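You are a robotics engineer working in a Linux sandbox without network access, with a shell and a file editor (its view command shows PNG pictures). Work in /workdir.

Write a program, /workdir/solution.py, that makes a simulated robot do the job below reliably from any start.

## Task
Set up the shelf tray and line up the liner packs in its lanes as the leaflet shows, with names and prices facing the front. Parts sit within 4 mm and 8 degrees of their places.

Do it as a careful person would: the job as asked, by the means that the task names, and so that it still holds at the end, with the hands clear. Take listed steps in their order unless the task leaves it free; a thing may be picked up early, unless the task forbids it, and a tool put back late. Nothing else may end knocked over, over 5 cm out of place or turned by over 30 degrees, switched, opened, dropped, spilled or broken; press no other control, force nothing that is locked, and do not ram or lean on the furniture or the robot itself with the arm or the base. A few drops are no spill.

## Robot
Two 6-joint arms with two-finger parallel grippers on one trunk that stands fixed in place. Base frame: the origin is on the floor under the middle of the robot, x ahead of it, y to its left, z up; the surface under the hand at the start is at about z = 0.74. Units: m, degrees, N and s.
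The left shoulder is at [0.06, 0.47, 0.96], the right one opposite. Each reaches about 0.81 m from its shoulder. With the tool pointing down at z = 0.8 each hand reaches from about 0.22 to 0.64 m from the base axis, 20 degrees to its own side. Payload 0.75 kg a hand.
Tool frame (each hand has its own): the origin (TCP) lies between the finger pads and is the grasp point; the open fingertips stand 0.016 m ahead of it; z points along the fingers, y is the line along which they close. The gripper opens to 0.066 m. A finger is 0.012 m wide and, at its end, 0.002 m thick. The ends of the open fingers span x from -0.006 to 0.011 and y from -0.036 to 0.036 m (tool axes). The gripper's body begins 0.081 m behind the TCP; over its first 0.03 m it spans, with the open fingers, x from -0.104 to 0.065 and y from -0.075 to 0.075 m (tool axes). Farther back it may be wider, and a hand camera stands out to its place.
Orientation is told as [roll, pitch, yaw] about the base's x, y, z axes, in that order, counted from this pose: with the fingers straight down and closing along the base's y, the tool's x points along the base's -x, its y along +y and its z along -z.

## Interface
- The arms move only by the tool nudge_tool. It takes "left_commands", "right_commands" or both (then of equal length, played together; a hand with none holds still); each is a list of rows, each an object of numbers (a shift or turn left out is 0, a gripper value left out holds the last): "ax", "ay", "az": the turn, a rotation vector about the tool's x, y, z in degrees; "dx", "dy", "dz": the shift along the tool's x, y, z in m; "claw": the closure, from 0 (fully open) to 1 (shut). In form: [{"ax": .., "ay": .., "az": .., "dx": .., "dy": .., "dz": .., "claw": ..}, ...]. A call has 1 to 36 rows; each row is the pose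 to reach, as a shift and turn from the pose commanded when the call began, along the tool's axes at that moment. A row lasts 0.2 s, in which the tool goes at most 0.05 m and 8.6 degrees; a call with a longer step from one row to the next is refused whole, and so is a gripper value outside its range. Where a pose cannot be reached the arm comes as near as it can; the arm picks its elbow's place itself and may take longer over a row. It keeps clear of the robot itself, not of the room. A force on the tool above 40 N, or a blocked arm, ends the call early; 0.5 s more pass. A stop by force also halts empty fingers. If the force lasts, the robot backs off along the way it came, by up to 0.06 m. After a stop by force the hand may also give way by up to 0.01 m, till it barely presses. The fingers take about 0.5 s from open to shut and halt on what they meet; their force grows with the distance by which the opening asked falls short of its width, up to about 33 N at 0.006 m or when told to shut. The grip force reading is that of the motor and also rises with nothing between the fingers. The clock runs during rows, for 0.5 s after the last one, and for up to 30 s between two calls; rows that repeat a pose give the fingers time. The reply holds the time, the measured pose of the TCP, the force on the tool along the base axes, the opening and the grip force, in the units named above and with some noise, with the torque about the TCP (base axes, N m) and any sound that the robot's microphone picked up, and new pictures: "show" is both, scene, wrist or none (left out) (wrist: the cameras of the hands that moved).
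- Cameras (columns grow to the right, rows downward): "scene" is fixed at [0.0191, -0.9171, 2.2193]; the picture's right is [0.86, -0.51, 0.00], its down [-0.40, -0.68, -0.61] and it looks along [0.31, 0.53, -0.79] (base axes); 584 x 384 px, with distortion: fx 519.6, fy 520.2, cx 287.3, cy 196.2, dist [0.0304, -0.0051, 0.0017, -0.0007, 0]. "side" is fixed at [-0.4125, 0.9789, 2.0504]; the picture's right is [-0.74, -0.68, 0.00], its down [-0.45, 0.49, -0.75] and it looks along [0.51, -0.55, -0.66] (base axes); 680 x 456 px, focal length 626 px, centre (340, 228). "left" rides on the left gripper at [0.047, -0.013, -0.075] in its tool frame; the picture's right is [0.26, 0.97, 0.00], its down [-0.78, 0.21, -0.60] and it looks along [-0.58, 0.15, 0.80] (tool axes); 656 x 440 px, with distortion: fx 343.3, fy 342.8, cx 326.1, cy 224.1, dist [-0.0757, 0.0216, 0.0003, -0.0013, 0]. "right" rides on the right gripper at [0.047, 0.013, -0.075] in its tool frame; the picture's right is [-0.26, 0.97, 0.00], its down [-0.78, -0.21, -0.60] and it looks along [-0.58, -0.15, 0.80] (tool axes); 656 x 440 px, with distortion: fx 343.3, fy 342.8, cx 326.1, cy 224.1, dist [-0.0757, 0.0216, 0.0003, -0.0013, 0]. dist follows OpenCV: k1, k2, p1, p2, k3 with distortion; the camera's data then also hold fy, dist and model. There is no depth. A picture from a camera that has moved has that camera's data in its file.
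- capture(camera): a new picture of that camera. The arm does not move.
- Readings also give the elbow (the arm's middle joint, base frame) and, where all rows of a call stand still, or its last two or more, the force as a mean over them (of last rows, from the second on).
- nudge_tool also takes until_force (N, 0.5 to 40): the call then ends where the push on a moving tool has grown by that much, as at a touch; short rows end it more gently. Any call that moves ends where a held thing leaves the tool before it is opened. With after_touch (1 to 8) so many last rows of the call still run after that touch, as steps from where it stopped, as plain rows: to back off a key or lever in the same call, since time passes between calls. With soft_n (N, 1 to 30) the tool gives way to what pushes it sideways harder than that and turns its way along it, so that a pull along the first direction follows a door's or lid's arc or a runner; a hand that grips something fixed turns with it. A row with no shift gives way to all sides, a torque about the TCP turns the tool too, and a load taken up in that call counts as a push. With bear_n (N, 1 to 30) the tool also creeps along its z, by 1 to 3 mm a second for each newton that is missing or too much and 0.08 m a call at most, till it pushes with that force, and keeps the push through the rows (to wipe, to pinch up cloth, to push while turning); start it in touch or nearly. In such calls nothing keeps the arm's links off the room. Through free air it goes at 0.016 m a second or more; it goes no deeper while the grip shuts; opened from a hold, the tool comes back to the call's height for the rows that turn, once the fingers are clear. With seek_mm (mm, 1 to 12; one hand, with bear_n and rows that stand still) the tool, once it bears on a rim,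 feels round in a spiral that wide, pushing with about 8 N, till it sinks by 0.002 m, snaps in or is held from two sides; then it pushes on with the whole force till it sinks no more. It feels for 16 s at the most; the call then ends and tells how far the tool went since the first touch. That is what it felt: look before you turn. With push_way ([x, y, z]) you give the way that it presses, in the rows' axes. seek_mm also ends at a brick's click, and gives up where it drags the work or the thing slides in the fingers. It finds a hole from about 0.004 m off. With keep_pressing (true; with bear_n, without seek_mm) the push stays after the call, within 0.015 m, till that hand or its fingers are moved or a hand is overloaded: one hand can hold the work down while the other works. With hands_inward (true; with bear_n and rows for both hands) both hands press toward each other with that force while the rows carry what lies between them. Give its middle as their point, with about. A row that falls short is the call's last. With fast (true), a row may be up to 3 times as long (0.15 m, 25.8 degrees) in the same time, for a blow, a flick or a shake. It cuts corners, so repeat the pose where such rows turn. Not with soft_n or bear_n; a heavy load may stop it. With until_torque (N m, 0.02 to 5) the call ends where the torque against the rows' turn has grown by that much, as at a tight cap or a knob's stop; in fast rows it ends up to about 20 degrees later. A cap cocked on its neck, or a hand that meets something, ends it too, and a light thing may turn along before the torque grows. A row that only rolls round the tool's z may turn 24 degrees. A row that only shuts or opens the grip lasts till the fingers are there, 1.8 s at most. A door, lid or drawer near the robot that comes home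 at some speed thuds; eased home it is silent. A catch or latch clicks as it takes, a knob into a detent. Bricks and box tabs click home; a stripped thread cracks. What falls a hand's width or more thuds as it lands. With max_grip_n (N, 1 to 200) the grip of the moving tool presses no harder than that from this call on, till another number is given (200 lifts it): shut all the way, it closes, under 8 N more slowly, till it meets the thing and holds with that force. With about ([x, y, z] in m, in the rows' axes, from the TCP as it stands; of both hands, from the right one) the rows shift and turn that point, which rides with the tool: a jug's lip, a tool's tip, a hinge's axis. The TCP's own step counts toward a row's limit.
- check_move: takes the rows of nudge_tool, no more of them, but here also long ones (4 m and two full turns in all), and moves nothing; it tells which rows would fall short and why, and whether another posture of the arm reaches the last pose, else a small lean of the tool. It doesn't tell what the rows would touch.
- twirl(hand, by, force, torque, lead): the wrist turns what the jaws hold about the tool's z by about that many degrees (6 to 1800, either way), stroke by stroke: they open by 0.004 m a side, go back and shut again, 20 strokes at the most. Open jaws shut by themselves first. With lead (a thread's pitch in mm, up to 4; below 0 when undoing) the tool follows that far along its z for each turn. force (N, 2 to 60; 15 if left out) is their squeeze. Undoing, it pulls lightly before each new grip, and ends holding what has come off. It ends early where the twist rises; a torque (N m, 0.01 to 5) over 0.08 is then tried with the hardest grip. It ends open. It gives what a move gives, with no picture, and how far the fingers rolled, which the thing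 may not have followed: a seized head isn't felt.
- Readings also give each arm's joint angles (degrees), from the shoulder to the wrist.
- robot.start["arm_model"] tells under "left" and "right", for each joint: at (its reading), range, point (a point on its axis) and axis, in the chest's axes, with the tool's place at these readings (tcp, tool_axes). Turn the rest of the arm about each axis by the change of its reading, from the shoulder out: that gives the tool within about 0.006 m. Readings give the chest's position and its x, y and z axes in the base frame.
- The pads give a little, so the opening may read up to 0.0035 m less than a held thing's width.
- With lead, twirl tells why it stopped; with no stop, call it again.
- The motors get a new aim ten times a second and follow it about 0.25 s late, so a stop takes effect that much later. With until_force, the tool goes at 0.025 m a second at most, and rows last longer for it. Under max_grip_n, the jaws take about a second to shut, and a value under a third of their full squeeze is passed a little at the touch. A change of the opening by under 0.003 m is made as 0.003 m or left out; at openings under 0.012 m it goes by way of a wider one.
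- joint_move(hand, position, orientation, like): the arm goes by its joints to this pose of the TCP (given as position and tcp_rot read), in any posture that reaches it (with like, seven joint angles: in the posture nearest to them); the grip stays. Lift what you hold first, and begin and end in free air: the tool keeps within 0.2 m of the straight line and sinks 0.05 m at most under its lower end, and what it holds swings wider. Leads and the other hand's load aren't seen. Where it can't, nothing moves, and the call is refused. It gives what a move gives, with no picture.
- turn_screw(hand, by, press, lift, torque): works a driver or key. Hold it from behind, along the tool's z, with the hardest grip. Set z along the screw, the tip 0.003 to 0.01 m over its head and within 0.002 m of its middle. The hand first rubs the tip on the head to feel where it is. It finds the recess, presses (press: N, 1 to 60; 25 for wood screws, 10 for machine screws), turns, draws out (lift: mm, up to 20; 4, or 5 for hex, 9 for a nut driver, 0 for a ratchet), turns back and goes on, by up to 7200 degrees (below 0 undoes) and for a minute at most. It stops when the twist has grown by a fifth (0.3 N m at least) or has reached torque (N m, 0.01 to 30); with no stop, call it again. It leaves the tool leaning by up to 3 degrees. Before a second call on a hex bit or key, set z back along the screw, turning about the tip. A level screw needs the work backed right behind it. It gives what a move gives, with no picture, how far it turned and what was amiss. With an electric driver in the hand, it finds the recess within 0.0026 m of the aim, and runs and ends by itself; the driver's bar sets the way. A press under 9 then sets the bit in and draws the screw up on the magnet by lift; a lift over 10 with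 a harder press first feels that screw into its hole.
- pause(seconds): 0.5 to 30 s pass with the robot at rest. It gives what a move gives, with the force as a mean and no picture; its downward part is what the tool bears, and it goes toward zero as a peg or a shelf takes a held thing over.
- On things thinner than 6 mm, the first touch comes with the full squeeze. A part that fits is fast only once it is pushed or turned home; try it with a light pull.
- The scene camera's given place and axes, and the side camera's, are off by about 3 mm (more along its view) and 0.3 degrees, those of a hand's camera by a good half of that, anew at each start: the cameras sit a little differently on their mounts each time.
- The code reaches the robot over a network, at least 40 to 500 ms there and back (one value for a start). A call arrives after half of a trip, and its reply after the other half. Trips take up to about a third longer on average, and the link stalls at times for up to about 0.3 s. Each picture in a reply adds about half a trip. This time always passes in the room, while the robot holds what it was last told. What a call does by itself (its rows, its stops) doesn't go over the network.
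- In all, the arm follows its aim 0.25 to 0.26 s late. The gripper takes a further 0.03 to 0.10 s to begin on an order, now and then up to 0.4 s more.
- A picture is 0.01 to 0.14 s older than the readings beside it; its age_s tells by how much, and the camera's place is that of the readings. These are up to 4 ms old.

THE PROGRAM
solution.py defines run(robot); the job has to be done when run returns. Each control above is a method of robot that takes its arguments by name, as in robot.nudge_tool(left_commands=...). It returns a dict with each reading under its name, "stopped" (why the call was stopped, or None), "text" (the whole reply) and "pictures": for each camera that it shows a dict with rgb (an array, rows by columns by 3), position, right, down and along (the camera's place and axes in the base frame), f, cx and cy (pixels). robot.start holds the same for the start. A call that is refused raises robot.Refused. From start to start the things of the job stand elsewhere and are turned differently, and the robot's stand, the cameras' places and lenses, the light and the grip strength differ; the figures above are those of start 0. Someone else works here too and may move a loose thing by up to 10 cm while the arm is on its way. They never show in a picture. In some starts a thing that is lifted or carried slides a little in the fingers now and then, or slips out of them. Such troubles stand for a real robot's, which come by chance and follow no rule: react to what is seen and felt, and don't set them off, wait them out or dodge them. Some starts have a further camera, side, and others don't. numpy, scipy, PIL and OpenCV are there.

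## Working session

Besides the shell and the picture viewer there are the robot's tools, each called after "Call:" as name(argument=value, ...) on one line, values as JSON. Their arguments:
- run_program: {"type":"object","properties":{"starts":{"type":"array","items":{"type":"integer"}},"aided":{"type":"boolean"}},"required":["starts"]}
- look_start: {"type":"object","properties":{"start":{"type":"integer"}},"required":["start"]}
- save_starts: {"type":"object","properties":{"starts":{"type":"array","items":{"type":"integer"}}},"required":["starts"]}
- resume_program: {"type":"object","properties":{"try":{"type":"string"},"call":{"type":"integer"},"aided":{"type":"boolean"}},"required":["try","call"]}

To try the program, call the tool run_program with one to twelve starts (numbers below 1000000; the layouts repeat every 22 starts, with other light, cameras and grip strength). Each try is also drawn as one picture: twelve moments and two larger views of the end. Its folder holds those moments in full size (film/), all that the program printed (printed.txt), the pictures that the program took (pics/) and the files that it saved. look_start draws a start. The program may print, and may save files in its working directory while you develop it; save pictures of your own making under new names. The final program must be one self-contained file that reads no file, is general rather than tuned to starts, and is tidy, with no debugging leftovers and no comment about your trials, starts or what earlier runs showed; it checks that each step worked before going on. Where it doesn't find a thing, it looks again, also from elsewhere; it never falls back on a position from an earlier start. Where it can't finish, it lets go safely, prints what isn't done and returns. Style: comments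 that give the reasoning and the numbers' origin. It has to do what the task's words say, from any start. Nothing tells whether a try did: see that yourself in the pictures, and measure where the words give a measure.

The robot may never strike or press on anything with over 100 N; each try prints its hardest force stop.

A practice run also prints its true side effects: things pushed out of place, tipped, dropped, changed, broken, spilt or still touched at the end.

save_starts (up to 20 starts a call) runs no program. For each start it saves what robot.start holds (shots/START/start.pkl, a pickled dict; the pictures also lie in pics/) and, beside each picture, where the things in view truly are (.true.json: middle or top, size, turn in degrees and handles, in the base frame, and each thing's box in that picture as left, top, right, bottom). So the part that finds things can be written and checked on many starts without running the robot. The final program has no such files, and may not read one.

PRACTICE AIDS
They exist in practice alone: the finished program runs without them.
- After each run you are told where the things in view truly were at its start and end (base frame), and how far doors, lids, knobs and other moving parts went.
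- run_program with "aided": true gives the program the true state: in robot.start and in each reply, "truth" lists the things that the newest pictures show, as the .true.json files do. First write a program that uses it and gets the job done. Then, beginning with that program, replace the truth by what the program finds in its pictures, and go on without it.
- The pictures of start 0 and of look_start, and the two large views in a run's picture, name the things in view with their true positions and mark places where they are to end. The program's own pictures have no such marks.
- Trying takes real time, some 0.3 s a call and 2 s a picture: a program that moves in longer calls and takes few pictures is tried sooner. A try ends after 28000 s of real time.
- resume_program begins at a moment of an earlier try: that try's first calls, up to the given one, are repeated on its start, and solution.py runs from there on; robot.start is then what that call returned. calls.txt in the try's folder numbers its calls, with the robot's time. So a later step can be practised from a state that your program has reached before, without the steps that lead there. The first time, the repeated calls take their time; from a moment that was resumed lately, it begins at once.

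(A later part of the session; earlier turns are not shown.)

```bash
cd /workdir && ls && wc -l src/*.py && cat runs/019_start0/printed.txt | cut -c1-220 | head -400
```

```text
crop.py
dev
lst.py
lst2.py
mk.sh
mont.py
old
pics
runs
shots
solution.py
src
start0
v
   69 src/a_geo.py
  125 src/b_shape.py
  127 src/c_models.py
  284 src/d_fit.py
  128 src/e_find.py
  254 src/f_arm.py
  605 src/g_job.py
 1592 total
[3] tray at [540.9  56.5] 0.04912450642828676
[24] calibrated left [ 0.8 -0.5  0.3 -2.2 -0.5  2. ] [-10.4   7.7   1. ] mount [ 2.6 -1.4 -3.1  0.1  0.  -0. ]
[43] calibrated right [ 0.8 -0.3  0.3 -2.4 -2.  -3. ] [-15.5   6.6   0.6] mount [ 2.2 -0.9  0.9  0.1 -0.   0. ]
[60]     fit rose ticket BAD 0.00 n=0 moved [0. 0. 0. 0. 0. 0.] sd [10.3  5.2  0.2  1.   0.1  5.7]
[60]     fit rose ticket BAD 0.00 n=0 moved [0. 0. 0. 0. 0. 0.] sd [8.4 7.1 0.2 1.  0.1 6. ]
[60]     fit plain ticket BAD 0.51 n=21 moved [-0.  -4.5 -0.   0.1 -0.   6.2] sd [10.8  0.7  0.2  1.   0.1  1.4]
[60]     fit plain ticket BAD 0.00 n=0 moved [-3.4 -1.4 -0.  -0.   0.  -9.4] sd [3.3 4.8 0.2 1.  0.1 7.1]
[60]     fit plain ticket BAD 0.53 n=21 moved [ 0.2 -4.9 -0.   0.1 -0.   4.2] sd [10.1  0.7  0.2  1.   0.1  1.6]
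[60]     fit plain ticket BAD 0.00 n=0 moved [0. 0. 0. 0. 0. 0.] sd [11.   6.4  0.2  1.   0.1 10. ]
[60]     fit plain ticket BAD 0.38 n=8 moved [ 0.2 -2.8 -0.   0.1  0.  -2.3] sd [8.8 0.8 0.2 1.  0.1 2. ]
[60]     fit plain ticket BAD 0.68 n=23 moved [ 0.1 -0.5 -0.   0.   0.  -2.7] sd [11.8  0.7  0.2  1.   0.1  1.1]
[63]     fit rose ticket BAD 0.00 n=0 moved [0. 0. 0. 0. 0. 0.] sd [11.6  5.2  0.2  1.   0.1  5.5]
[63]     fit rose ticket BAD 0.00 n=0 moved [0. 0. 0. 0. 0. 0.] sd [13.6  5.5  0.2  1.   0.1  5.2]
[63]     fit plain ticket BAD 0.45 n=9 moved [-0.2 -4.7 -0.   0.1 -0.   1. ] sd [12.   0.9  0.2  1.   0.1  2. ]
[63]     fit plain ticket BAD 0.17 n=7 moved [ 0.9  6.3  0.  -0.1 -0.   4.9] sd [1.  1.1 0.2 1.  0.1 2.8]
[63]     fit plain ticket BAD 0.45 n=15 moved [-0.  -6.7 -0.   0.1 -0.   3.4] sd [9.7 0.7 0.2 1.  0.1 0.9]
[63]     fit plain ticket BAD 0.29 n=8 moved [ 0.   5.9  0.  -0.2 -0.   2.7] sd [5.  1.2 0.2 1.  0.1 4. ]
[66]     fit plain ticket BAD 0.03 n=1 moved [-0.  -0.6 -0.   0.  -0.   0.9] sd [11.1  3.6  0.2  1.   0.1  8. ]
[66]     fit plain ticket BAD 0.69 n=45 moved [-0.2 -2.7 -0.   0.1  0.  -1.1] sd [5.9 0.6 0.2 1.  0.1 0.4]
[72]     fit rose ticket BAD 0.00 n=0 moved [0. 0. 0. 0. 0. 0.] sd [8.9 4.1 0.2 1.  0.1 9.1]
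[72]     fit plain ticket BAD 0.07 n=1 moved [ 0.6 -2.2 -0.   0.   0.  -1.6] sd [10.5  3.3  0.2  1.   0.1  8.8]
[72]     fit plain ticket BAD 0.63 n=32 moved [ 0.  -4.4 -0.   0.1  0.  -2.7] sd [6.  0.6 0.2 1.  0.1 0.5]
[75] survey -> 15 missing []
[94] tray off goal by [ 0.8 -1.   0.9  0.   0.   0.4]
[94] grasp R back plate[579,-257,748,1] tip [-28.8   0.   46. ] tilt 0 lean 0 cam 0.0
[104]  put at [-122.    -0.     5.5] tip [-28.7   0.   46.4] tilt 0 lean 0 cam -0.0
[116]   released back plate[298,55,753,91] true-est [ 9.6 -5.2  0.8] yaw 90.0 tilt 0
[116] grasp L back plate[298,55,753,91] tip [28.8  0.  46. ] tilt -36 lean 0 cam 0.6
[126]  put at [137.9   0.    5.5] tip [28.8  0.  47.1] tilt -36 lean -0 cam 0.6
[140]   released back plate[557,58,754,91] true-est [ 9.7 -6.9 -0.2] yaw 90.0 tilt 1
[140] DONE back plate [ 0.6 -0.1  0.8  1.2 -0.1 -0. ] t 435.1
[140] grasp R divider[579,-155,748,0] tip [-36.8   0.   22. ] tilt 30 lean -0 cam 0.5
[154]  put at [ 8.  -0.   5.5] tip [-36.2  -0.   22.9] tilt 30 lean -0 cam 0.5
[169]   released divider[427,56,755,0] true-est [ 9.9 -5.6 -0.9] yaw -90.0 tilt 0
[169] grasp L divider[427,56,755,0] tip [ 0.  0. 22.] tilt 6 lean -0 cam 0.1
[181]  put at [ 8.  88.4  5.5] tip [ 0.3 -0.  21.2] tilt 6 lean -0 cam 0.1
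[217]   released divider[426,143,754,1] true-est [10.2 -4.8 -0.3] yaw -90.0 tilt 0
[217] DONE divider [ 0.   0.4  1.4  2.  -0.2  0.1] t 620.8
[217] grasp R divider[579,-105,748,0] tip [-36.8   0.   22. ] tilt 30 lean -0 cam 0.5
[232]  put at [ 8.  -0.   5.5] tip [-36.7   0.   22.9] tilt 30 lean -0 cam 0.5
[245]   released divider[427,56,755,0] true-est [ 9.9 -5.5 -0.6] yaw -90.0 tilt 0
[245] DONE divider [-0.2 -0.2  1.4 -1.6 -0.1  0. ] t 697.0
[245] grasp R divider[579,-205,748,0] tip [ 0.  0. 22.] tilt 12 lean -0 cam 0.2
[256]  put at [  7.9 -88.4   5.5] tip [-0.1 -0.  21.8] tilt 12 lean -0 cam 0.2
[266]   released divider[428,-32,755,0] true-est [ 9.  -5.4 -0.5] yaw -90.0 tilt 0
[266] DONE divider [-0.  -0.2  1.2 -1.2 -0.  -0. ] t 748.6
[266] grasp L plain pack[544,326,748,-90] tip [ 0.  0. 39.] tilt 12 lean -0 cam 0.2
[280]  put at [85.  44.2  5.5] tip [-0.4  0.3 39.1] tilt 12 lean 0 cam 0.2
[291]   released plain pack[504,100,754,-89] true-est [ 9.5 -4.5  0.8] yaw -89.0 tilt 0
[291] grasp L plain pack[504,100,754,-89] tip [ 0.  0. 50.] tilt 18 lean -0 cam 0.3
[309]   released plain pack[515,100,753,-89] true-est [ 8.5 -4.4  1.2] yaw -89.0 tilt 0
[309] DONE plain pack [ 0.3 -0.2 -0.4  0.3  0.   0.2] t 843.6
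[309] grasp L plain pack[424,335,748,33] tip [ 0.  0. 39.] tilt 0 lean 0 cam 0.0
[320]  put at [25.8 44.2  5.5] tip [-1.8 -0.2 40.6] tilt 0 lean 0 cam -0.0
[330]   released plain pack[446,102,753,-90] true-est [ 9.4 -4.8  1.3] yaw -89.0 tilt 0
[330] grasp L plain pack[446,102,753,-90] tip [ 0.  0. 50.] tilt 6 lean -0 cam 0.1
[347]   released plain pack[455,101,754,-90] true-est [ 9.7 -4.7  0.7] yaw -90.0 tilt 0
[347] DONE plain pack [-0.2 -1.   0.1  0.2  0.  -0.3] t 929.3
[347] grasp L plain pack[631,429,748,-109] tip [ 0.  0. 39.] tilt -18 lean 0 cam 0.3
[359]  put at [-33.4  44.2   5.5] tip [ 0.1 -0.2 39.4] tilt -18 lean 0 cam 0.3
[370]   released plain pack[385,101,754,-89] true-est [ 9.8 -4.3  0.9] yaw -89.0 tilt 0
[370] grasp L plain pack[385,101,754,-89] tip [ 0.  0. 50.] tilt 0 lean 0 cam 0.0
[386]   released plain pack[397,101,754,-90] true-est [ 9.8 -5.   0.9] yaw -89.0 tilt 0
[386] DONE plain pack [-0.4 -0.5  0.   0.   0.1 -0.2] t 1014.8
[386] grasp L plain pack[649,221,748,-85] tip [ 0.   0.  32.4] tilt 18 lean -14 cam 0.3
[402]  put at [-86.6  44.2   5.5] tip [ 1.  -0.6 42.1] tilt 18 lean -0 cam 0.3
[404]     fit tray BAD 0.00 n=0 moved [0. 0. 0. 0. 0. 0.] sd [1.  1.  0.4 0.1 0.1 0.3]
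[404]     fit tray BAD 0.00 n=0 moved [0. 0. 0. 0. 0. 0.] sd [5.  5.  0.4 0.1 0.1 1.5]
[404]     fit tray BAD 0.00 n=0 moved [0. 0. 0. 0. 0. 0.] sd [40.  40.   0.4  0.1  0.1  5. ]
[418]   released plain pack[331,95,755,-91] true-est [ 8.6 -5.1 -0.7] yaw -90.0 tilt 0
[418] grasp L plain pack[331,95,755,-91] tip [ 0.  0. 50.] tilt 0 lean 0 cam 0.0
[439]   released plain pack[339,100,753,-90] true-est [ 9.8 -5.4  1. ] yaw -89.0 tilt 0
[439] DONE plain pack [-0.5  1.   0.2  0.2  0.1 -0.2] t 1142.2
[439] grasp L rose pack[543,219,748,-91] tip [ 0.   0.  32.4] tilt 18 lean -14 cam 0.3
[452]  put at [-70.  -44.2   5.5] tip [ 0.8 -0.7 41.5] tilt 18 lean -0 cam 0.3
[466]   released rose pack[348,9,754,-91] true-est [ 9.3 -4.4  0.8] yaw -91.0 tilt 0
[466] grasp R rose pack[348,9,754,-91] tip [ 0.  0. 39.] tilt -36 lean 0 cam 0.6
[478]  put at [-70.  -44.2   5.5] tip [-0.3  0.  37.3] tilt -36 lean -0 cam 0.6
[480]     fit tray BAD 0.86 n=18 moved [-0.1 -0.2 -0.  -0.  -0.   0.1] sd [0.4 0.3 0.4 0.1 0.1 0.1]
[489]   released rose pack[350,11,754,-89] true-est [10.3 -4.4  0.7] yaw -89.0 tilt 0
[489] grasp R rose pack[350,11,754,-89] tip [ 0.  0. 39.] tilt -36 lean 0 cam 0.6
[501]  put at [-70.  -44.2   5.5] tip [ 0.4  0.1 37.9] tilt -36 lean -0 cam 0.6
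[512]   released rose pack[349,11,753,-90] true-est [10.7 -4.2  1. ] yaw -90.0 tilt 0
[512] grasp R rose pack[349,11,753,-90] tip [ 0.  0. 39.] tilt -36 lean 0 cam 0.6
[523]  put at [-70.  -44.2   5.5] tip [-0.2  0.  38.6] tilt -36 lean -0 cam 0.6
[538]   released rose pack[349,11,754,-89] true-est [10.6 -4.4  0.8] yaw -89.0 tilt 0
[538] grasp R rose pack[349,11,754,-89] tip [ 0.  0. 39.] tilt -36 lean 0 cam 0.6
[552]  put at [-70.  -44.2   5.5] tip [ 1.2  0.  37. ] tilt -36 lean 0 cam 0.6
[554]     fit tray BAD 0.90 n=18 moved [ 0.2  0.  -0.1 -0.  -0.   0.1] sd [0.5 0.3 0.4 0.1 0.1 0.1]
[554]     fit tray BAD 0.90 n=18 moved [ 0.2 -0.  -0.  -0.  -0.   0.1] sd [0.6 0.3 0.4 0.1 0.1 0.1]
[554]     fit tray BAD 0.86 n=18 moved [ 0.4 -0.  -0.  -0.   0.   0.1] sd [0.5 0.3 0.4 0.1 0.1 0.1]
[565]   released rose pack[350,12,754,-90] true-est [10.5 -4.3  0.9] yaw -90.0 tilt 0
[565] grasp R rose pack[350,12,754,-90] tip [ 0.  0. 39.] tilt -36 lean 0 cam 0.6
[577]  put at [-70.  -44.2   5.5] tip [-0.1 -0.  38.2] tilt -36 lean 0 cam 0.6
[589]   released rose pack[350,11,754,-89] true-est [10.1 -4.1  0.4] yaw -90.0 tilt 0
[589] grasp R rose pack[350,11,754,-89] tip [ 0.  0. 39.] tilt -36 lean 0 cam 0.6
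[600]  put at [-70.  -44.2   5.5] tip [-0.5 -0.  38.5] tilt -36 lean 0 cam 0.6
[614]   released rose pack[350,11,754,-89] true-est [10.3 -4.4  0.4] yaw -90.0 tilt 0
[614] grasp R rose pack[350,11,754,-89] tip [ 0.  0. 39.] tilt -36 lean 0 cam 0.6
[625]  put at [ 85.  -44.2   5.5] tip [ 0.  -0.  44.3] tilt -36 lean -0 cam 0.6
[636]   released rose pack[505,13,754,-89] true-est [ 9.4 -5.   1. ] yaw -89.0 tilt 0
[636] grasp L rose pack[505,13,754,-89] tip [ 0.  0. 50.] tilt 42 lean -0 cam 0.7
[655]   released rose pack[514,13,754,-90] true-est [ 8.5 -4.9  0.9] yaw -90.0 tilt 0
[655] DONE rose pack [ 0.3 -2.  -0.3  0.   0.2 -0.2] t 1592.5
[655] grasp L rose pack[437,220,748,-97] tip [ 0.  0. 39.] tilt 18 lean -0 cam 0.3
[667]  put at [ 25.8 -44.2   5.5] tip [-0.1  0.1 39.5] tilt 18 lean 0 cam 0.3
[677]   released rose pack[446,11,754,-90] true-est [ 9.2 -4.3  0.6] yaw -89.0 tilt 0
[677] grasp L rose pack[446,11,754,-90] tip [ 0.  0. 50.] tilt 24 lean -0 cam 0.4
[691]   released rose pack[457,12,754,-89] true-est [ 9.2 -5.   0.9] yaw -89.0 tilt 0
[691] DONE rose pack [ 0.2 -0.4 -0.1 -0.   0.2  0. ] t 1666.6
[691] grasp L rose pack[544,432,748,-91] tip [ 0.  0. 39.] tilt 6 lean -0 cam 0.1
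[703]  put at [-33.4 -44.2   5.5] tip [ 1.   0.1 38. ] tilt 6 lean -0 cam 0.1
[713]   released rose pack[387,10,754,-89] true-est [ 9.3 -4.4  0.8] yaw -90.0 tilt 0
[713] grasp L rose pack[387,10,754,-89] tip [ 0.  0. 50.] tilt 12 lean -0 cam 0.2
[730]   released rose pack[398,11,754,-90] true-est [ 8.8 -5.   1. ] yaw -90.0 tilt 0
[730] DONE rose pack [ 0.4 -0.8 -0.3 -0.   0.1 -0.2] t 1748.6
[730] grasp L rose pack[649,326,748,-97] tip [ 0.   0.  32.4] tilt 0 lean 15 cam 0.0
[743]    measure l False rose pack[658,324,834,-96] held true-est [ 8.8 -4.4 -2.5] yaw -96.0 tilt 2
[743]  put at [-86.6 -44.2   5.5] tip [-0.5 -0.1 31.3] tilt 0 lean 0 cam -0.0
[745]    measure l False rose pack[334,11,838,-90] held true-est [ 8.3 -4.2 -1.9] yaw -89.0 tilt 13
[753]   released rose pack[331,11,754,-89] true-est [ 9.6 -4.7  0.9] yaw -89.0 tilt 0
[753] grasp L rose pack[331,11,754,-89] tip [ 0.  0. 50.] tilt 0 lean 0 cam 0.0
[764]   picked False gap 66.1
[764] grasp L rose pack[332,11,753,-89] tip [ 0.  0. 50.] tilt 0 lean 0 cam 0.0
[783]     fit tray BAD 0.62 n=64 moved [-0.1  0.3  0.  -0.  -0.   0.1] sd [0.2 0.2 0.4 0.1 0.1 0.1]
[783]     fit tray BAD 0.65 n=68 moved [-0.1  0.3  0.  -0.  -0.   0.1] sd [0.2 0.2 0.3 0.1 0.1 0.1]
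[783]     fit tray BAD 0.46 n=53 moved [ 5.6 -3.6  0.1 -0.   0.  -1.6] sd [0.2 0.2 0.4 0.1 0.1 0.1]
[783]   released rose pack[339,13,753,-90] true-est [ 9.6 -4.9  1.1] yaw -89.0 tilt 0
[783] DONE rose pack [-1.2  0.3 -0.4 -0.1  0.2 -0.1] t 1859.0
[787]     fit tray BAD 0.31 n=40 moved [ 0.1 -0.6 -0.1  0.  -0.   0.1] sd [0.4 0.3 0.4 0.1 0.1 0.1]
  !! call 800 stopped: stopped in row 4 (left hand): the force on the tool passed its limit at 40 N (the readings are from after the stop); the commanded pose is now the measured one
[804] tray off goal by [-10.1  -2.2   0.1   0.    0.   -0.3]
[827] tray off goal by [-1.3 -2.1 -0.2  0.  -0.  -0.3]
[827] grasp R fence[579,-314,748,0] tip [-57.6   0.   28. ] tilt 12 lean -0 cam 0.2
[838]  put at [-122.     0.     5.5] tip [-57.4  -0.   28.1] tilt 12 lean 0 cam 0.2
[853]   released fence[418,58,754,90] true-est [ 9.8 -7.6 -0.1] yaw 90.0 tilt 0
[853] DONE fence [-0.2 -0.3  0.6 -0.3 -0.  -0.1] t 2035.4
[853] grasp R plain ticket[408,-256,748,-90] tip [ 0.  0. 22.] tilt -12 lean 0 cam 0.2
[864]  put at [-136.8  -44.2    5.5] tip [ 0.5  0.  22.1] tilt -12 lean -0 cam 0.2
[878]   released plain ticket[403,13,754,-90] true-est [ 9.9 -6.3  0.4] yaw -90.0 tilt 4
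[878] grasp L plain ticket[403,13,754,-90] tip [ 0.  0. 22.] tilt 6 lean -0 cam 0.1
[889]  put at [-136.8   44.2    5.5] tip [-0.5 -0.  21.5] tilt 6 lean -0 cam 0.1
[902]   released plain ticket[403,101,753,-90] true-est [10.3 -6.1  0.6] yaw -90.0 tilt 0
[902] DONE plain ticket [ 0.1  0.2  0.1  0.   0.2 -0.1] t 2166.6
[902] grasp R rose ticket[408,-146,748,-90] tip [ 0.  0. 22.] tilt -12 lean 0 cam 0.2
[916]  put at [-136.8  -44.2    5.5] tip [ 0.2 -0.  22.1] tilt -12 lean 0 cam 0.2
[927]   released rose ticket[403,13,753,-90] true-est [ 9.7 -5.3  0.7] yaw -90.0 tilt 0
[927] DONE rose ticket [-0.1  0.  -0.1 -0.8 -0.1 -0. ] t 2234.3
calls 927 time 2234.3 cpu 67
```

View /workdir/runs/019_start0/film.png

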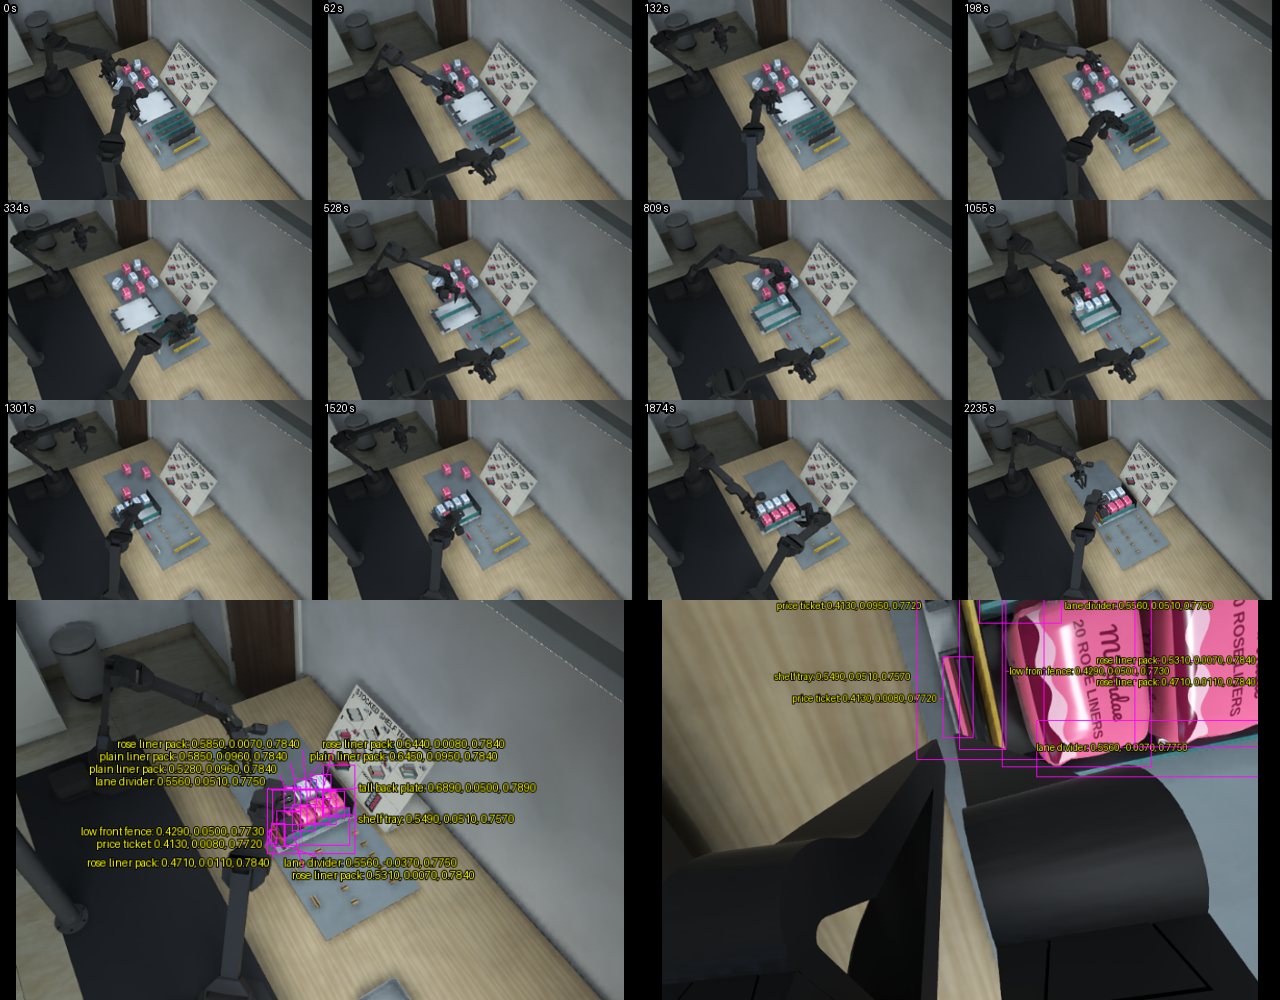

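```bash
cd /workdir && cat src/a_geo.py src/b_shape.py src/c_models.py
```

```text
import copy
import itertools

import cv2
import numpy as np
from scipy.optimize import least_squares
from scipy.spatial import ConvexHull
from scipy.spatial.transform import Rotation

# ---------------------------------------------------------------- poses (4 x 4 matrices, m)

MM = 0.001
DEG = np.pi / 180
X, Y, Z = np.eye(3)
DOWN = np.diag([-1.0, 1.0, -1.0])       # the tool's axes at roll, pitch and yaw 0


def turn(axis, degrees):
    return cv2.Rodrigues(np.asarray(axis, float) * degrees * DEG)[0]


def rotvec(R):
    return Rotation.from_matrix(R).as_rotvec()


def pose(R=np.eye(3), t=(0, 0, 0)):
    T = np.eye(4)
    T[:3, :3], T[:3, 3] = R, t
    return T


def shift(x=0.0, y=0.0, z=0.0):
    return pose(t=(x, y, z))


def flat(x, y, z, yaw=0.0):
    return pose(turn(Z, yaw), (x, y, z))


def inv(T):
    return pose(T[:3, :3].T, -T[:3, :3].T @ T[:3, 3])


def apply(T, points):
    return np.asarray(points) @ T[:3, :3].T + T[:3, 3]


def step(x):
    """The pose for a shift x[:3] and a turn x[3:] (m, rad)."""
    return pose(turn(x[3:], 1 / DEG), x[:3])


def difference(A, B):
    """Shift and turn from A to B, in A's axes."""
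    D = inv(A) @ B
    return np.r_[D[:3, 3], rotvec(D[:3, :3])]


def yaw_of(T):
    return np.arctan2(T[1, 0], T[0, 0]) / DEG


def unit(v):
    return v / np.linalg.norm(v, axis=-1, keepdims=True)


def spread(shift_mm, turn_deg):
    """The covariance of a pose from its standard deviations, each one number or one per axis."""
    return np.diag(np.r_[np.ones(3) * shift_mm * MM, np.ones(3) * turn_deg * DEG] ** 2 + 1e-14)


# ---------------------------------------------------------------- shapes

# Colours as the hands' cameras show them. Only ratios are used, so light and colour cast drop out.
COLOURS = {
    "white": (185, 195, 205), "shade": (115, 122, 132), "rail": (68, 75, 85), "mat": (105, 115, 130),
    "rim": (105, 85, 55), "table": (150, 132, 100), "leaflet": (160, 160, 150), "robot": (28, 28, 30),
    "teal": (32, 70, 78), "yellow": (90, 78, 30), "rose": (120, 58, 82), "black": (33, 37, 45),
    "plain": (142, 146, 152), "film": (150, 150, 150),
}
COLOUR_NAMES = list(COLOURS)
LOG_COLOURS = np.log(np.array(list(COLOURS.values()), float) + 10)


def contrast(own, behind):
    """The change of log colour across an outline; zero where it doesn't show reliably."""
    change = LOG_COLOURS[COLOUR_NAMES.index(behind)] - LOG_COLOURS[COLOUR_NAMES.index(own)]
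    if own in ("rim", "shade", "film"):                         # side faces and packs: their look varies
        return 0 * change
    if behind == "film" and own not in ("teal", "yellow", "black"):
        return 0 * change
    if own in ("rail", "mat"):                                  # lit bevels are as grey as the mat
        return change * (behind in {"rail": ["white"], "mat": ["rim", "table"]}[own])
    if {own, behind} & {"teal", "yellow", "rose"}:              # glossy: light or dark by the angle, but of one hue
        change = change - change.mean()
    return change * (np.linalg.norm(change) > 0.3)


CONTRAST = np.array([[contrast(own, behind) for behind in COLOURS] for own in COLOURS])


def box(x, y, z):
    """Corners of a box from its ranges in mm."""
    return np.array(list(itertools.product(x, y, z)), float) * MM


class Shape:
    """Convex solids, each given by its corners and a colour name."""

    def __init__(self, solids, spacing=8 * MM):
        planes, edges = [], []
        for k, (points, _) in enumerate(solids):
            hull = ConvexHull(points)
            planes.append(np.unique(np.round(hull.equations, 7) + 0.0, axis=0))
            for i, neighbours in enumerate(hull.neighbors):
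                for corner, j in enumerate(neighbours):
                    n1, n2 = hull.equations[[i, j], :3]
                    if j > i and n1 @ n2 < 1 - 1e-8:
                        a, b = points[np.delete(hull.simplices[i], corner)]
                        edges.append((a, b, n1, n2, k))
        most = max(map(len, planes))
        self.planes = np.array([np.resize(p, (most, 4)) for p in planes], np.float32)
        self.low = np.array([p.min(0) for p, _ in solids], np.float32)
        self.high = np.array([p.max(0) for p, _ in solids], np.float32)
        self.colour = np.array([COLOUR_NAMES.index(c) for _, c in solids])
        self.a, self.b, self.n1, self.n2, self.solid = map(np.array, zip(*edges))
        self.corners = np.concatenate([p for p, _ in solids])
        self.samples = np.concatenate([np.linspace(a, b, int(np.linalg.norm(b - a) / spacing) + 2)
                                       for a, b in zip(self.a, self.b)])
        self.middle = (self.low.min(0) + self.high.max(0)) / 2
        self.half = self.high.max(0) - self.middle

    def cast(self, origin, rays):
        """Distance along each ray to the first solid hit, and that solid's colour."""
        origin, rays = origin.astype(np.float32), rays.astype(np.float32) + 1e-12
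        distance, colour = np.full(len(rays), np.inf), np.full(len(rays), -1)
        near, far = 0, np.inf
        for i in range(3):
            t0 = (self.low[:, i] - origin[i]) / rays[:, i, None]
            t1 = (self.high[:, i] - origin[i]) / rays[:, i, None]
            near, far = np.maximum(near, np.minimum(t0, t1)), np.minimum(far, np.maximum(t0, t1))
        r, k = np.nonzero(near <= far)
        slope = (self.planes[k, :, :3] @ rays[r, :, None])[..., 0] + 1e-12
        t = -(self.planes[..., :3] @ origin + self.planes[..., 3])[k] / slope
        enter = np.where(slope < 0, t, -np.inf).max(1, initial=-np.inf)
        hit = np.nonzero((enter < np.where(slope > 0, t, np.inf).min(1, initial=np.inf)) & (enter > 0))[0]
        hit = hit[np.argsort(-enter[hit])]
        distance[r[hit]], colour[r[hit]] = enter[hit], self.colour[k[hit]]
        return distance, colour

    def clearance(self, points, enough):
        """A lower bound on the points' distance from the shape (negative inside), up to enough."""
        points = points[(np.abs(points - self.middle) < self.half + enough).all(1)]
        heights = points @ self.planes[..., :3].transpose(0, 2, 1) + self.planes[:, None, :, 3]
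        return heights.max(2).min(initial=enough)


class Frame:
    """A pose T in its parent frame, with a shape if it is a thing."""

    def __init__(self, T, parent=None, shape=None):
        self.T, self.parent, self.shape = T, parent, shape

    def world(self):
        return self.T if self.parent is None else self.parent.world() @ self.T

    def within(self, other):
        return self is other or (self.parent is not None and self.parent.within(other))

    def put(self, T, parent=None):
        """Sets the pose in the base frame, and the frame that it rides with from here on."""
        self.T, self.parent = T if parent is None else inv(parent.world()) @ T, parent


def cast(things, origin, rays):
    """Distance along each ray to the first thing hit, and the colour there."""
    distance, colour = np.full(len(rays), np.inf), np.full(len(rays), -1)
    for thing in things:
        T = thing.world()
        d, c = thing.shape.cast(apply(inv(T), origin), rays @ T[:3, :3])
        nearer = d < distance
        distance[nearer], colour[nearer] = d[nearer], c[nearer]
    return distance, colour


def clearance(movers, things, enough=0.02):
    """The least distance between two groups of things, up to enough."""
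    for thing in things:
        to_thing = inv(thing.world())
        for mover in movers:
            T, a, b = to_thing @ mover.world(), mover.shape, thing.shape
            if (np.abs(apply(T, a.middle) - b.middle) < b.half + np.abs(T[:3, :3]) @ a.half + enough).all():
                enough = min(b.clearance(apply(T, a.samples), enough), a.clearance(apply(inv(T), b.corners), enough))
    return enough


# ---------------------------------------------------------------- the kit (mm, measured in close-up pictures)

MAT_TOP = 0.748                 # m; the mat is 8 mm thick and lies on the table
FLOOR, RAIL_TOP = 5.5, 17.6     # above the tray's underside
BACK_X, FENCE_X, TICKET_X = 137.9, -122.0, -136.8       # the cross slots, from the tray's middle
LANE = 88.4                     # from divider to divider
PACK_X = (97.0, 37.8, -21.4, -80.6)                     # four packs spread evenly over a lane, as drawn
KINDS = {                       # length, thickness, height, colour
    "back plate": (192, 3, 70, "black"), "divider": (245, 3, 42, "teal"), "fence": (192, 3, 38, "yellow"),
    "plain ticket": (56, 3, 36, "plain"), "rose ticket": (56, 3, 36, "rose"),
    "plain pack": (73, 51, 59, "film"), "rose pack": (73, 51, 59, "film"),
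}


def part_shape(kind, standing):
    """A part's solids; on the mat, the blocks of its stand and their shade hide a plate's lowest 10 mm."""
    length, thickness, height, colour = KINDS[kind]
    x, y = np.array([-0.5, 0.5]) * length, np.array([-0.5, 0.5]) * thickness
    solids = [(box(x, y, (0, height)), colour)]
    if colour == "black":       # its glossy top edge shows light or dark, so the outline is put halfway across it
        solids = [(np.r_[box(x, y, (0, height - 5)), box(x, (0,), (height,))], colour)]
    if colour == "plain":       # only its top edge and its printed face are lighter than the mat
        solids = [(box(x, y, (0, height)), "shade"), (box(x * 1.001, y * 1.01, (height, height + 0.1)), "white"),
                  (box(x * 1.001, (y[0] - 0.1, y[0]), (0, height - 0.1)), colour)]
    if standing and colour != "film":
        solids.append((box(x * 1.005, y * 1.2, (0, 10)), "film"))
    return Shape(solids)


SHAPES = {(kind, standing): part_shape(kind, standing) for kind in KINDS for standing in (False, True)}


class Part(Frame):
    """A plate, ticket or pack. Origin: the middle of its underside; x runs along it; any print faces -y."""

    def __init__(self, kind, T, standing=True):
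        super().__init__(T, None, SHAPES[kind, standing])
        self.kind, self.is_pack = kind, kind.endswith("pack")
        self.length, self.thickness, self.height = np.array(KINDS[kind][:3]) * MM

    def ends(self):
        """The ends of its underside, in its parent's frame."""
        return apply(self.T, box((-0.5, 0.5), (0,), (0,)) * self.length / MM)


def tray_shape():
    def rail(x, y, bevel, bevel_height):
        inner = [(a + bevel, b - bevel) for a, b in (sorted(x), sorted(y))]
        return np.r_[box(x, y, (FLOOR, RAIL_TOP - bevel_height)), box(*inner, (RAIL_TOP,))], "rail"

    def slot_floor(x, y):
        return box(x, y, (FLOOR, FLOOR + 0.5)), "rail"

    solids = [(box((-145.7, 145.3), (-102, 102), (FLOOR - 0.1, FLOOR)), "white"),
              (box((-145.68, 145.28), (-101.98, 101.98), (0, FLOOR - 0.2)), "shade")]
    for x, y, half in ((BACK_X, 0, 97.5), (FENCE_X, 0, 97.5), (TICKET_X, LANE / 2, 29.3), (TICKET_X, -LANE / 2, 29.3)):
        solids.append(slot_floor((x - 4, x + (10 if y else 4)), (y - half, y + half)))
        for s in (-1, 1):
            solids.append(rail((x + 2 * s, x + 5.85 * s), (y - half, y + half), 1.6, 2.5))
            solids.append(rail((x - 5.9, x + 5.9), (y + half * s, y + (half + 3.85) * s), 1.6, 2.5))
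    for y, x in itertools.product((-LANE, 0, LANE), ((-116, -84.7), (100.5, 132))):
        solids.append(slot_floor(x, (y - 2, y + 2)))
        solids += [rail(x, (y + 1.8 * s, y + 4.75 * s), 1.3, 3.2) for s in (-1, 1)]
    return Shape(solids)


def mat_shape():
    """The mat, the table round it and the leaflet that leans behind it; origin in the middle of its top."""
    return Shape([(box((-169.7, 169.7), (-430, 430), (-0.1, 0)), "mat"),
                  (box((-169.68, 169.68), (-429.98, 429.98), (-8, -0.2)), "rim"),
                  (box((169.7, 182), (-430, 430), (-8, -7)), "shade"),
                  (box((-340, 300), (-900, 600), (-40, -8)), "table"),
                  (np.r_[box((178, 183), (-205, 205), (-8,)), box((258, 263), (-205, 205), (265,))], "leaflet")], 1.0)


PRINTS = {                      # the film, the light wave, the dark wave and lettering
    "plain pack": ((205, 220, 235), (125, 170, 215), (25, 75, 150)),
    "rose pack": ((230, 100, 150), (232, 175, 205), (125, 25, 65)),
}


def pack_print(kind, blur, pitch):
    """Points on a pack's domed top and their colours: the name, a line of text and two waves at the front."""
    x, y = np.meshgrid(np.arange(-36, 36.1, 0.5), np.arange(-28, 28.1, 0.5))
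    film, light, dark = np.array(PRINTS[kind], float)
    rgb = np.ones(x.shape + (3,)) * film
    rgb[(np.abs(x) < 18.4) & (np.abs(y - 8.8) < 2.5)] += 0.47 * (dark - film)
    rgb[(np.abs(x) < 25.1) & (np.abs(y + 0.8) < 1.9)] += 0.4 * (dark - film)
    rgb[y < -13.3 - 1.8 * np.cos((x + 7.2) * 2 * np.pi / 23.7)] = light
    rgb[y < -18.4 + 1.8 * np.cos((x + 2.5) * 2 * np.pi / 23.7)] = dark
    rgb = cv2.GaussianBlur(rgb, (0, 0), 2 * blur)
    n = round(2 * pitch)
    x, y, rgb = (a[12:97:n, 12:133:n] for a in (x, y, rgb))     # 6 mm clear of the rounded edges
    return np.dstack([x, y, 62.2 - 3.0 * (x / 36) ** 2 - 3.7 * (y / 25) ** 2]) * MM, rgb


def tint(kind, rgb):
    """How strongly pixels have the hue of a pack's print, whatever the light: blue over red, or red over green."""
    more, less = (2, 0) if kind == "plain pack" else (0, 1)
    return np.log((rgb[..., more] + 10) / (rgb[..., less] + 10))


# ---------------------------------------------------------------- the hand (mm, tool axes)

def finger_shapes(side):
    """The wedge of a finger and its knuckle, from the pad's place (side: +1 or -1 along y)."""
    wedge = np.r_[box((-1.55, 8.4), (0, 1.8), (16,)),
                  np.array([(-20.75, 5.2, -38), (15.4, 5.2, -38), (19.1, 25.4, -38), (-10, 25.4, -38)]) * MM]
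    knuckle = [box((6, 25), (4, 28), (-64, -45)), np.r_[wedge[4:], box((-28, 16), (7, 32), (-81,))]]
    return [Shape([(p * (1, side, 1), "robot") for p in solids], spacing)
            for solids, spacing in (([wedge], 2 * MM), (knuckle, 8 * MM))]


FINGERS = {side: finger_shapes(side) for side in (-1, 1)}
TIP = np.array([3.4, 0, 16]) * MM       # between the ends of the fingers
OPEN = 0.066
# The body as the robot's description bounds it, the camera beside it, and the wrist behind both.
BODY = Shape([(box((-104, 65), (-75, 75), (-125, -81)), "robot"), (box((48, 68), (-35, 35), (-81, -76)), "robot"),
              (box((-50, 60), (-45, 45), (-230, -125)), "robot")], 12 * MM)
LINK = Shape([(box((-20, 320), (-45, 45), (-45, 45)), "robot")], 20 * MM)       # upper arm or forearm


def camera_mount(side):
    """The described place of a hand's camera (side: +1 left, -1 right)."""
    return pose(turn(Z, 165.15 * side) @ turn(Y, 36.62) @ turn(Z, -90), np.array([47.2, -12.45 * side, -75.45]) * MM)
```

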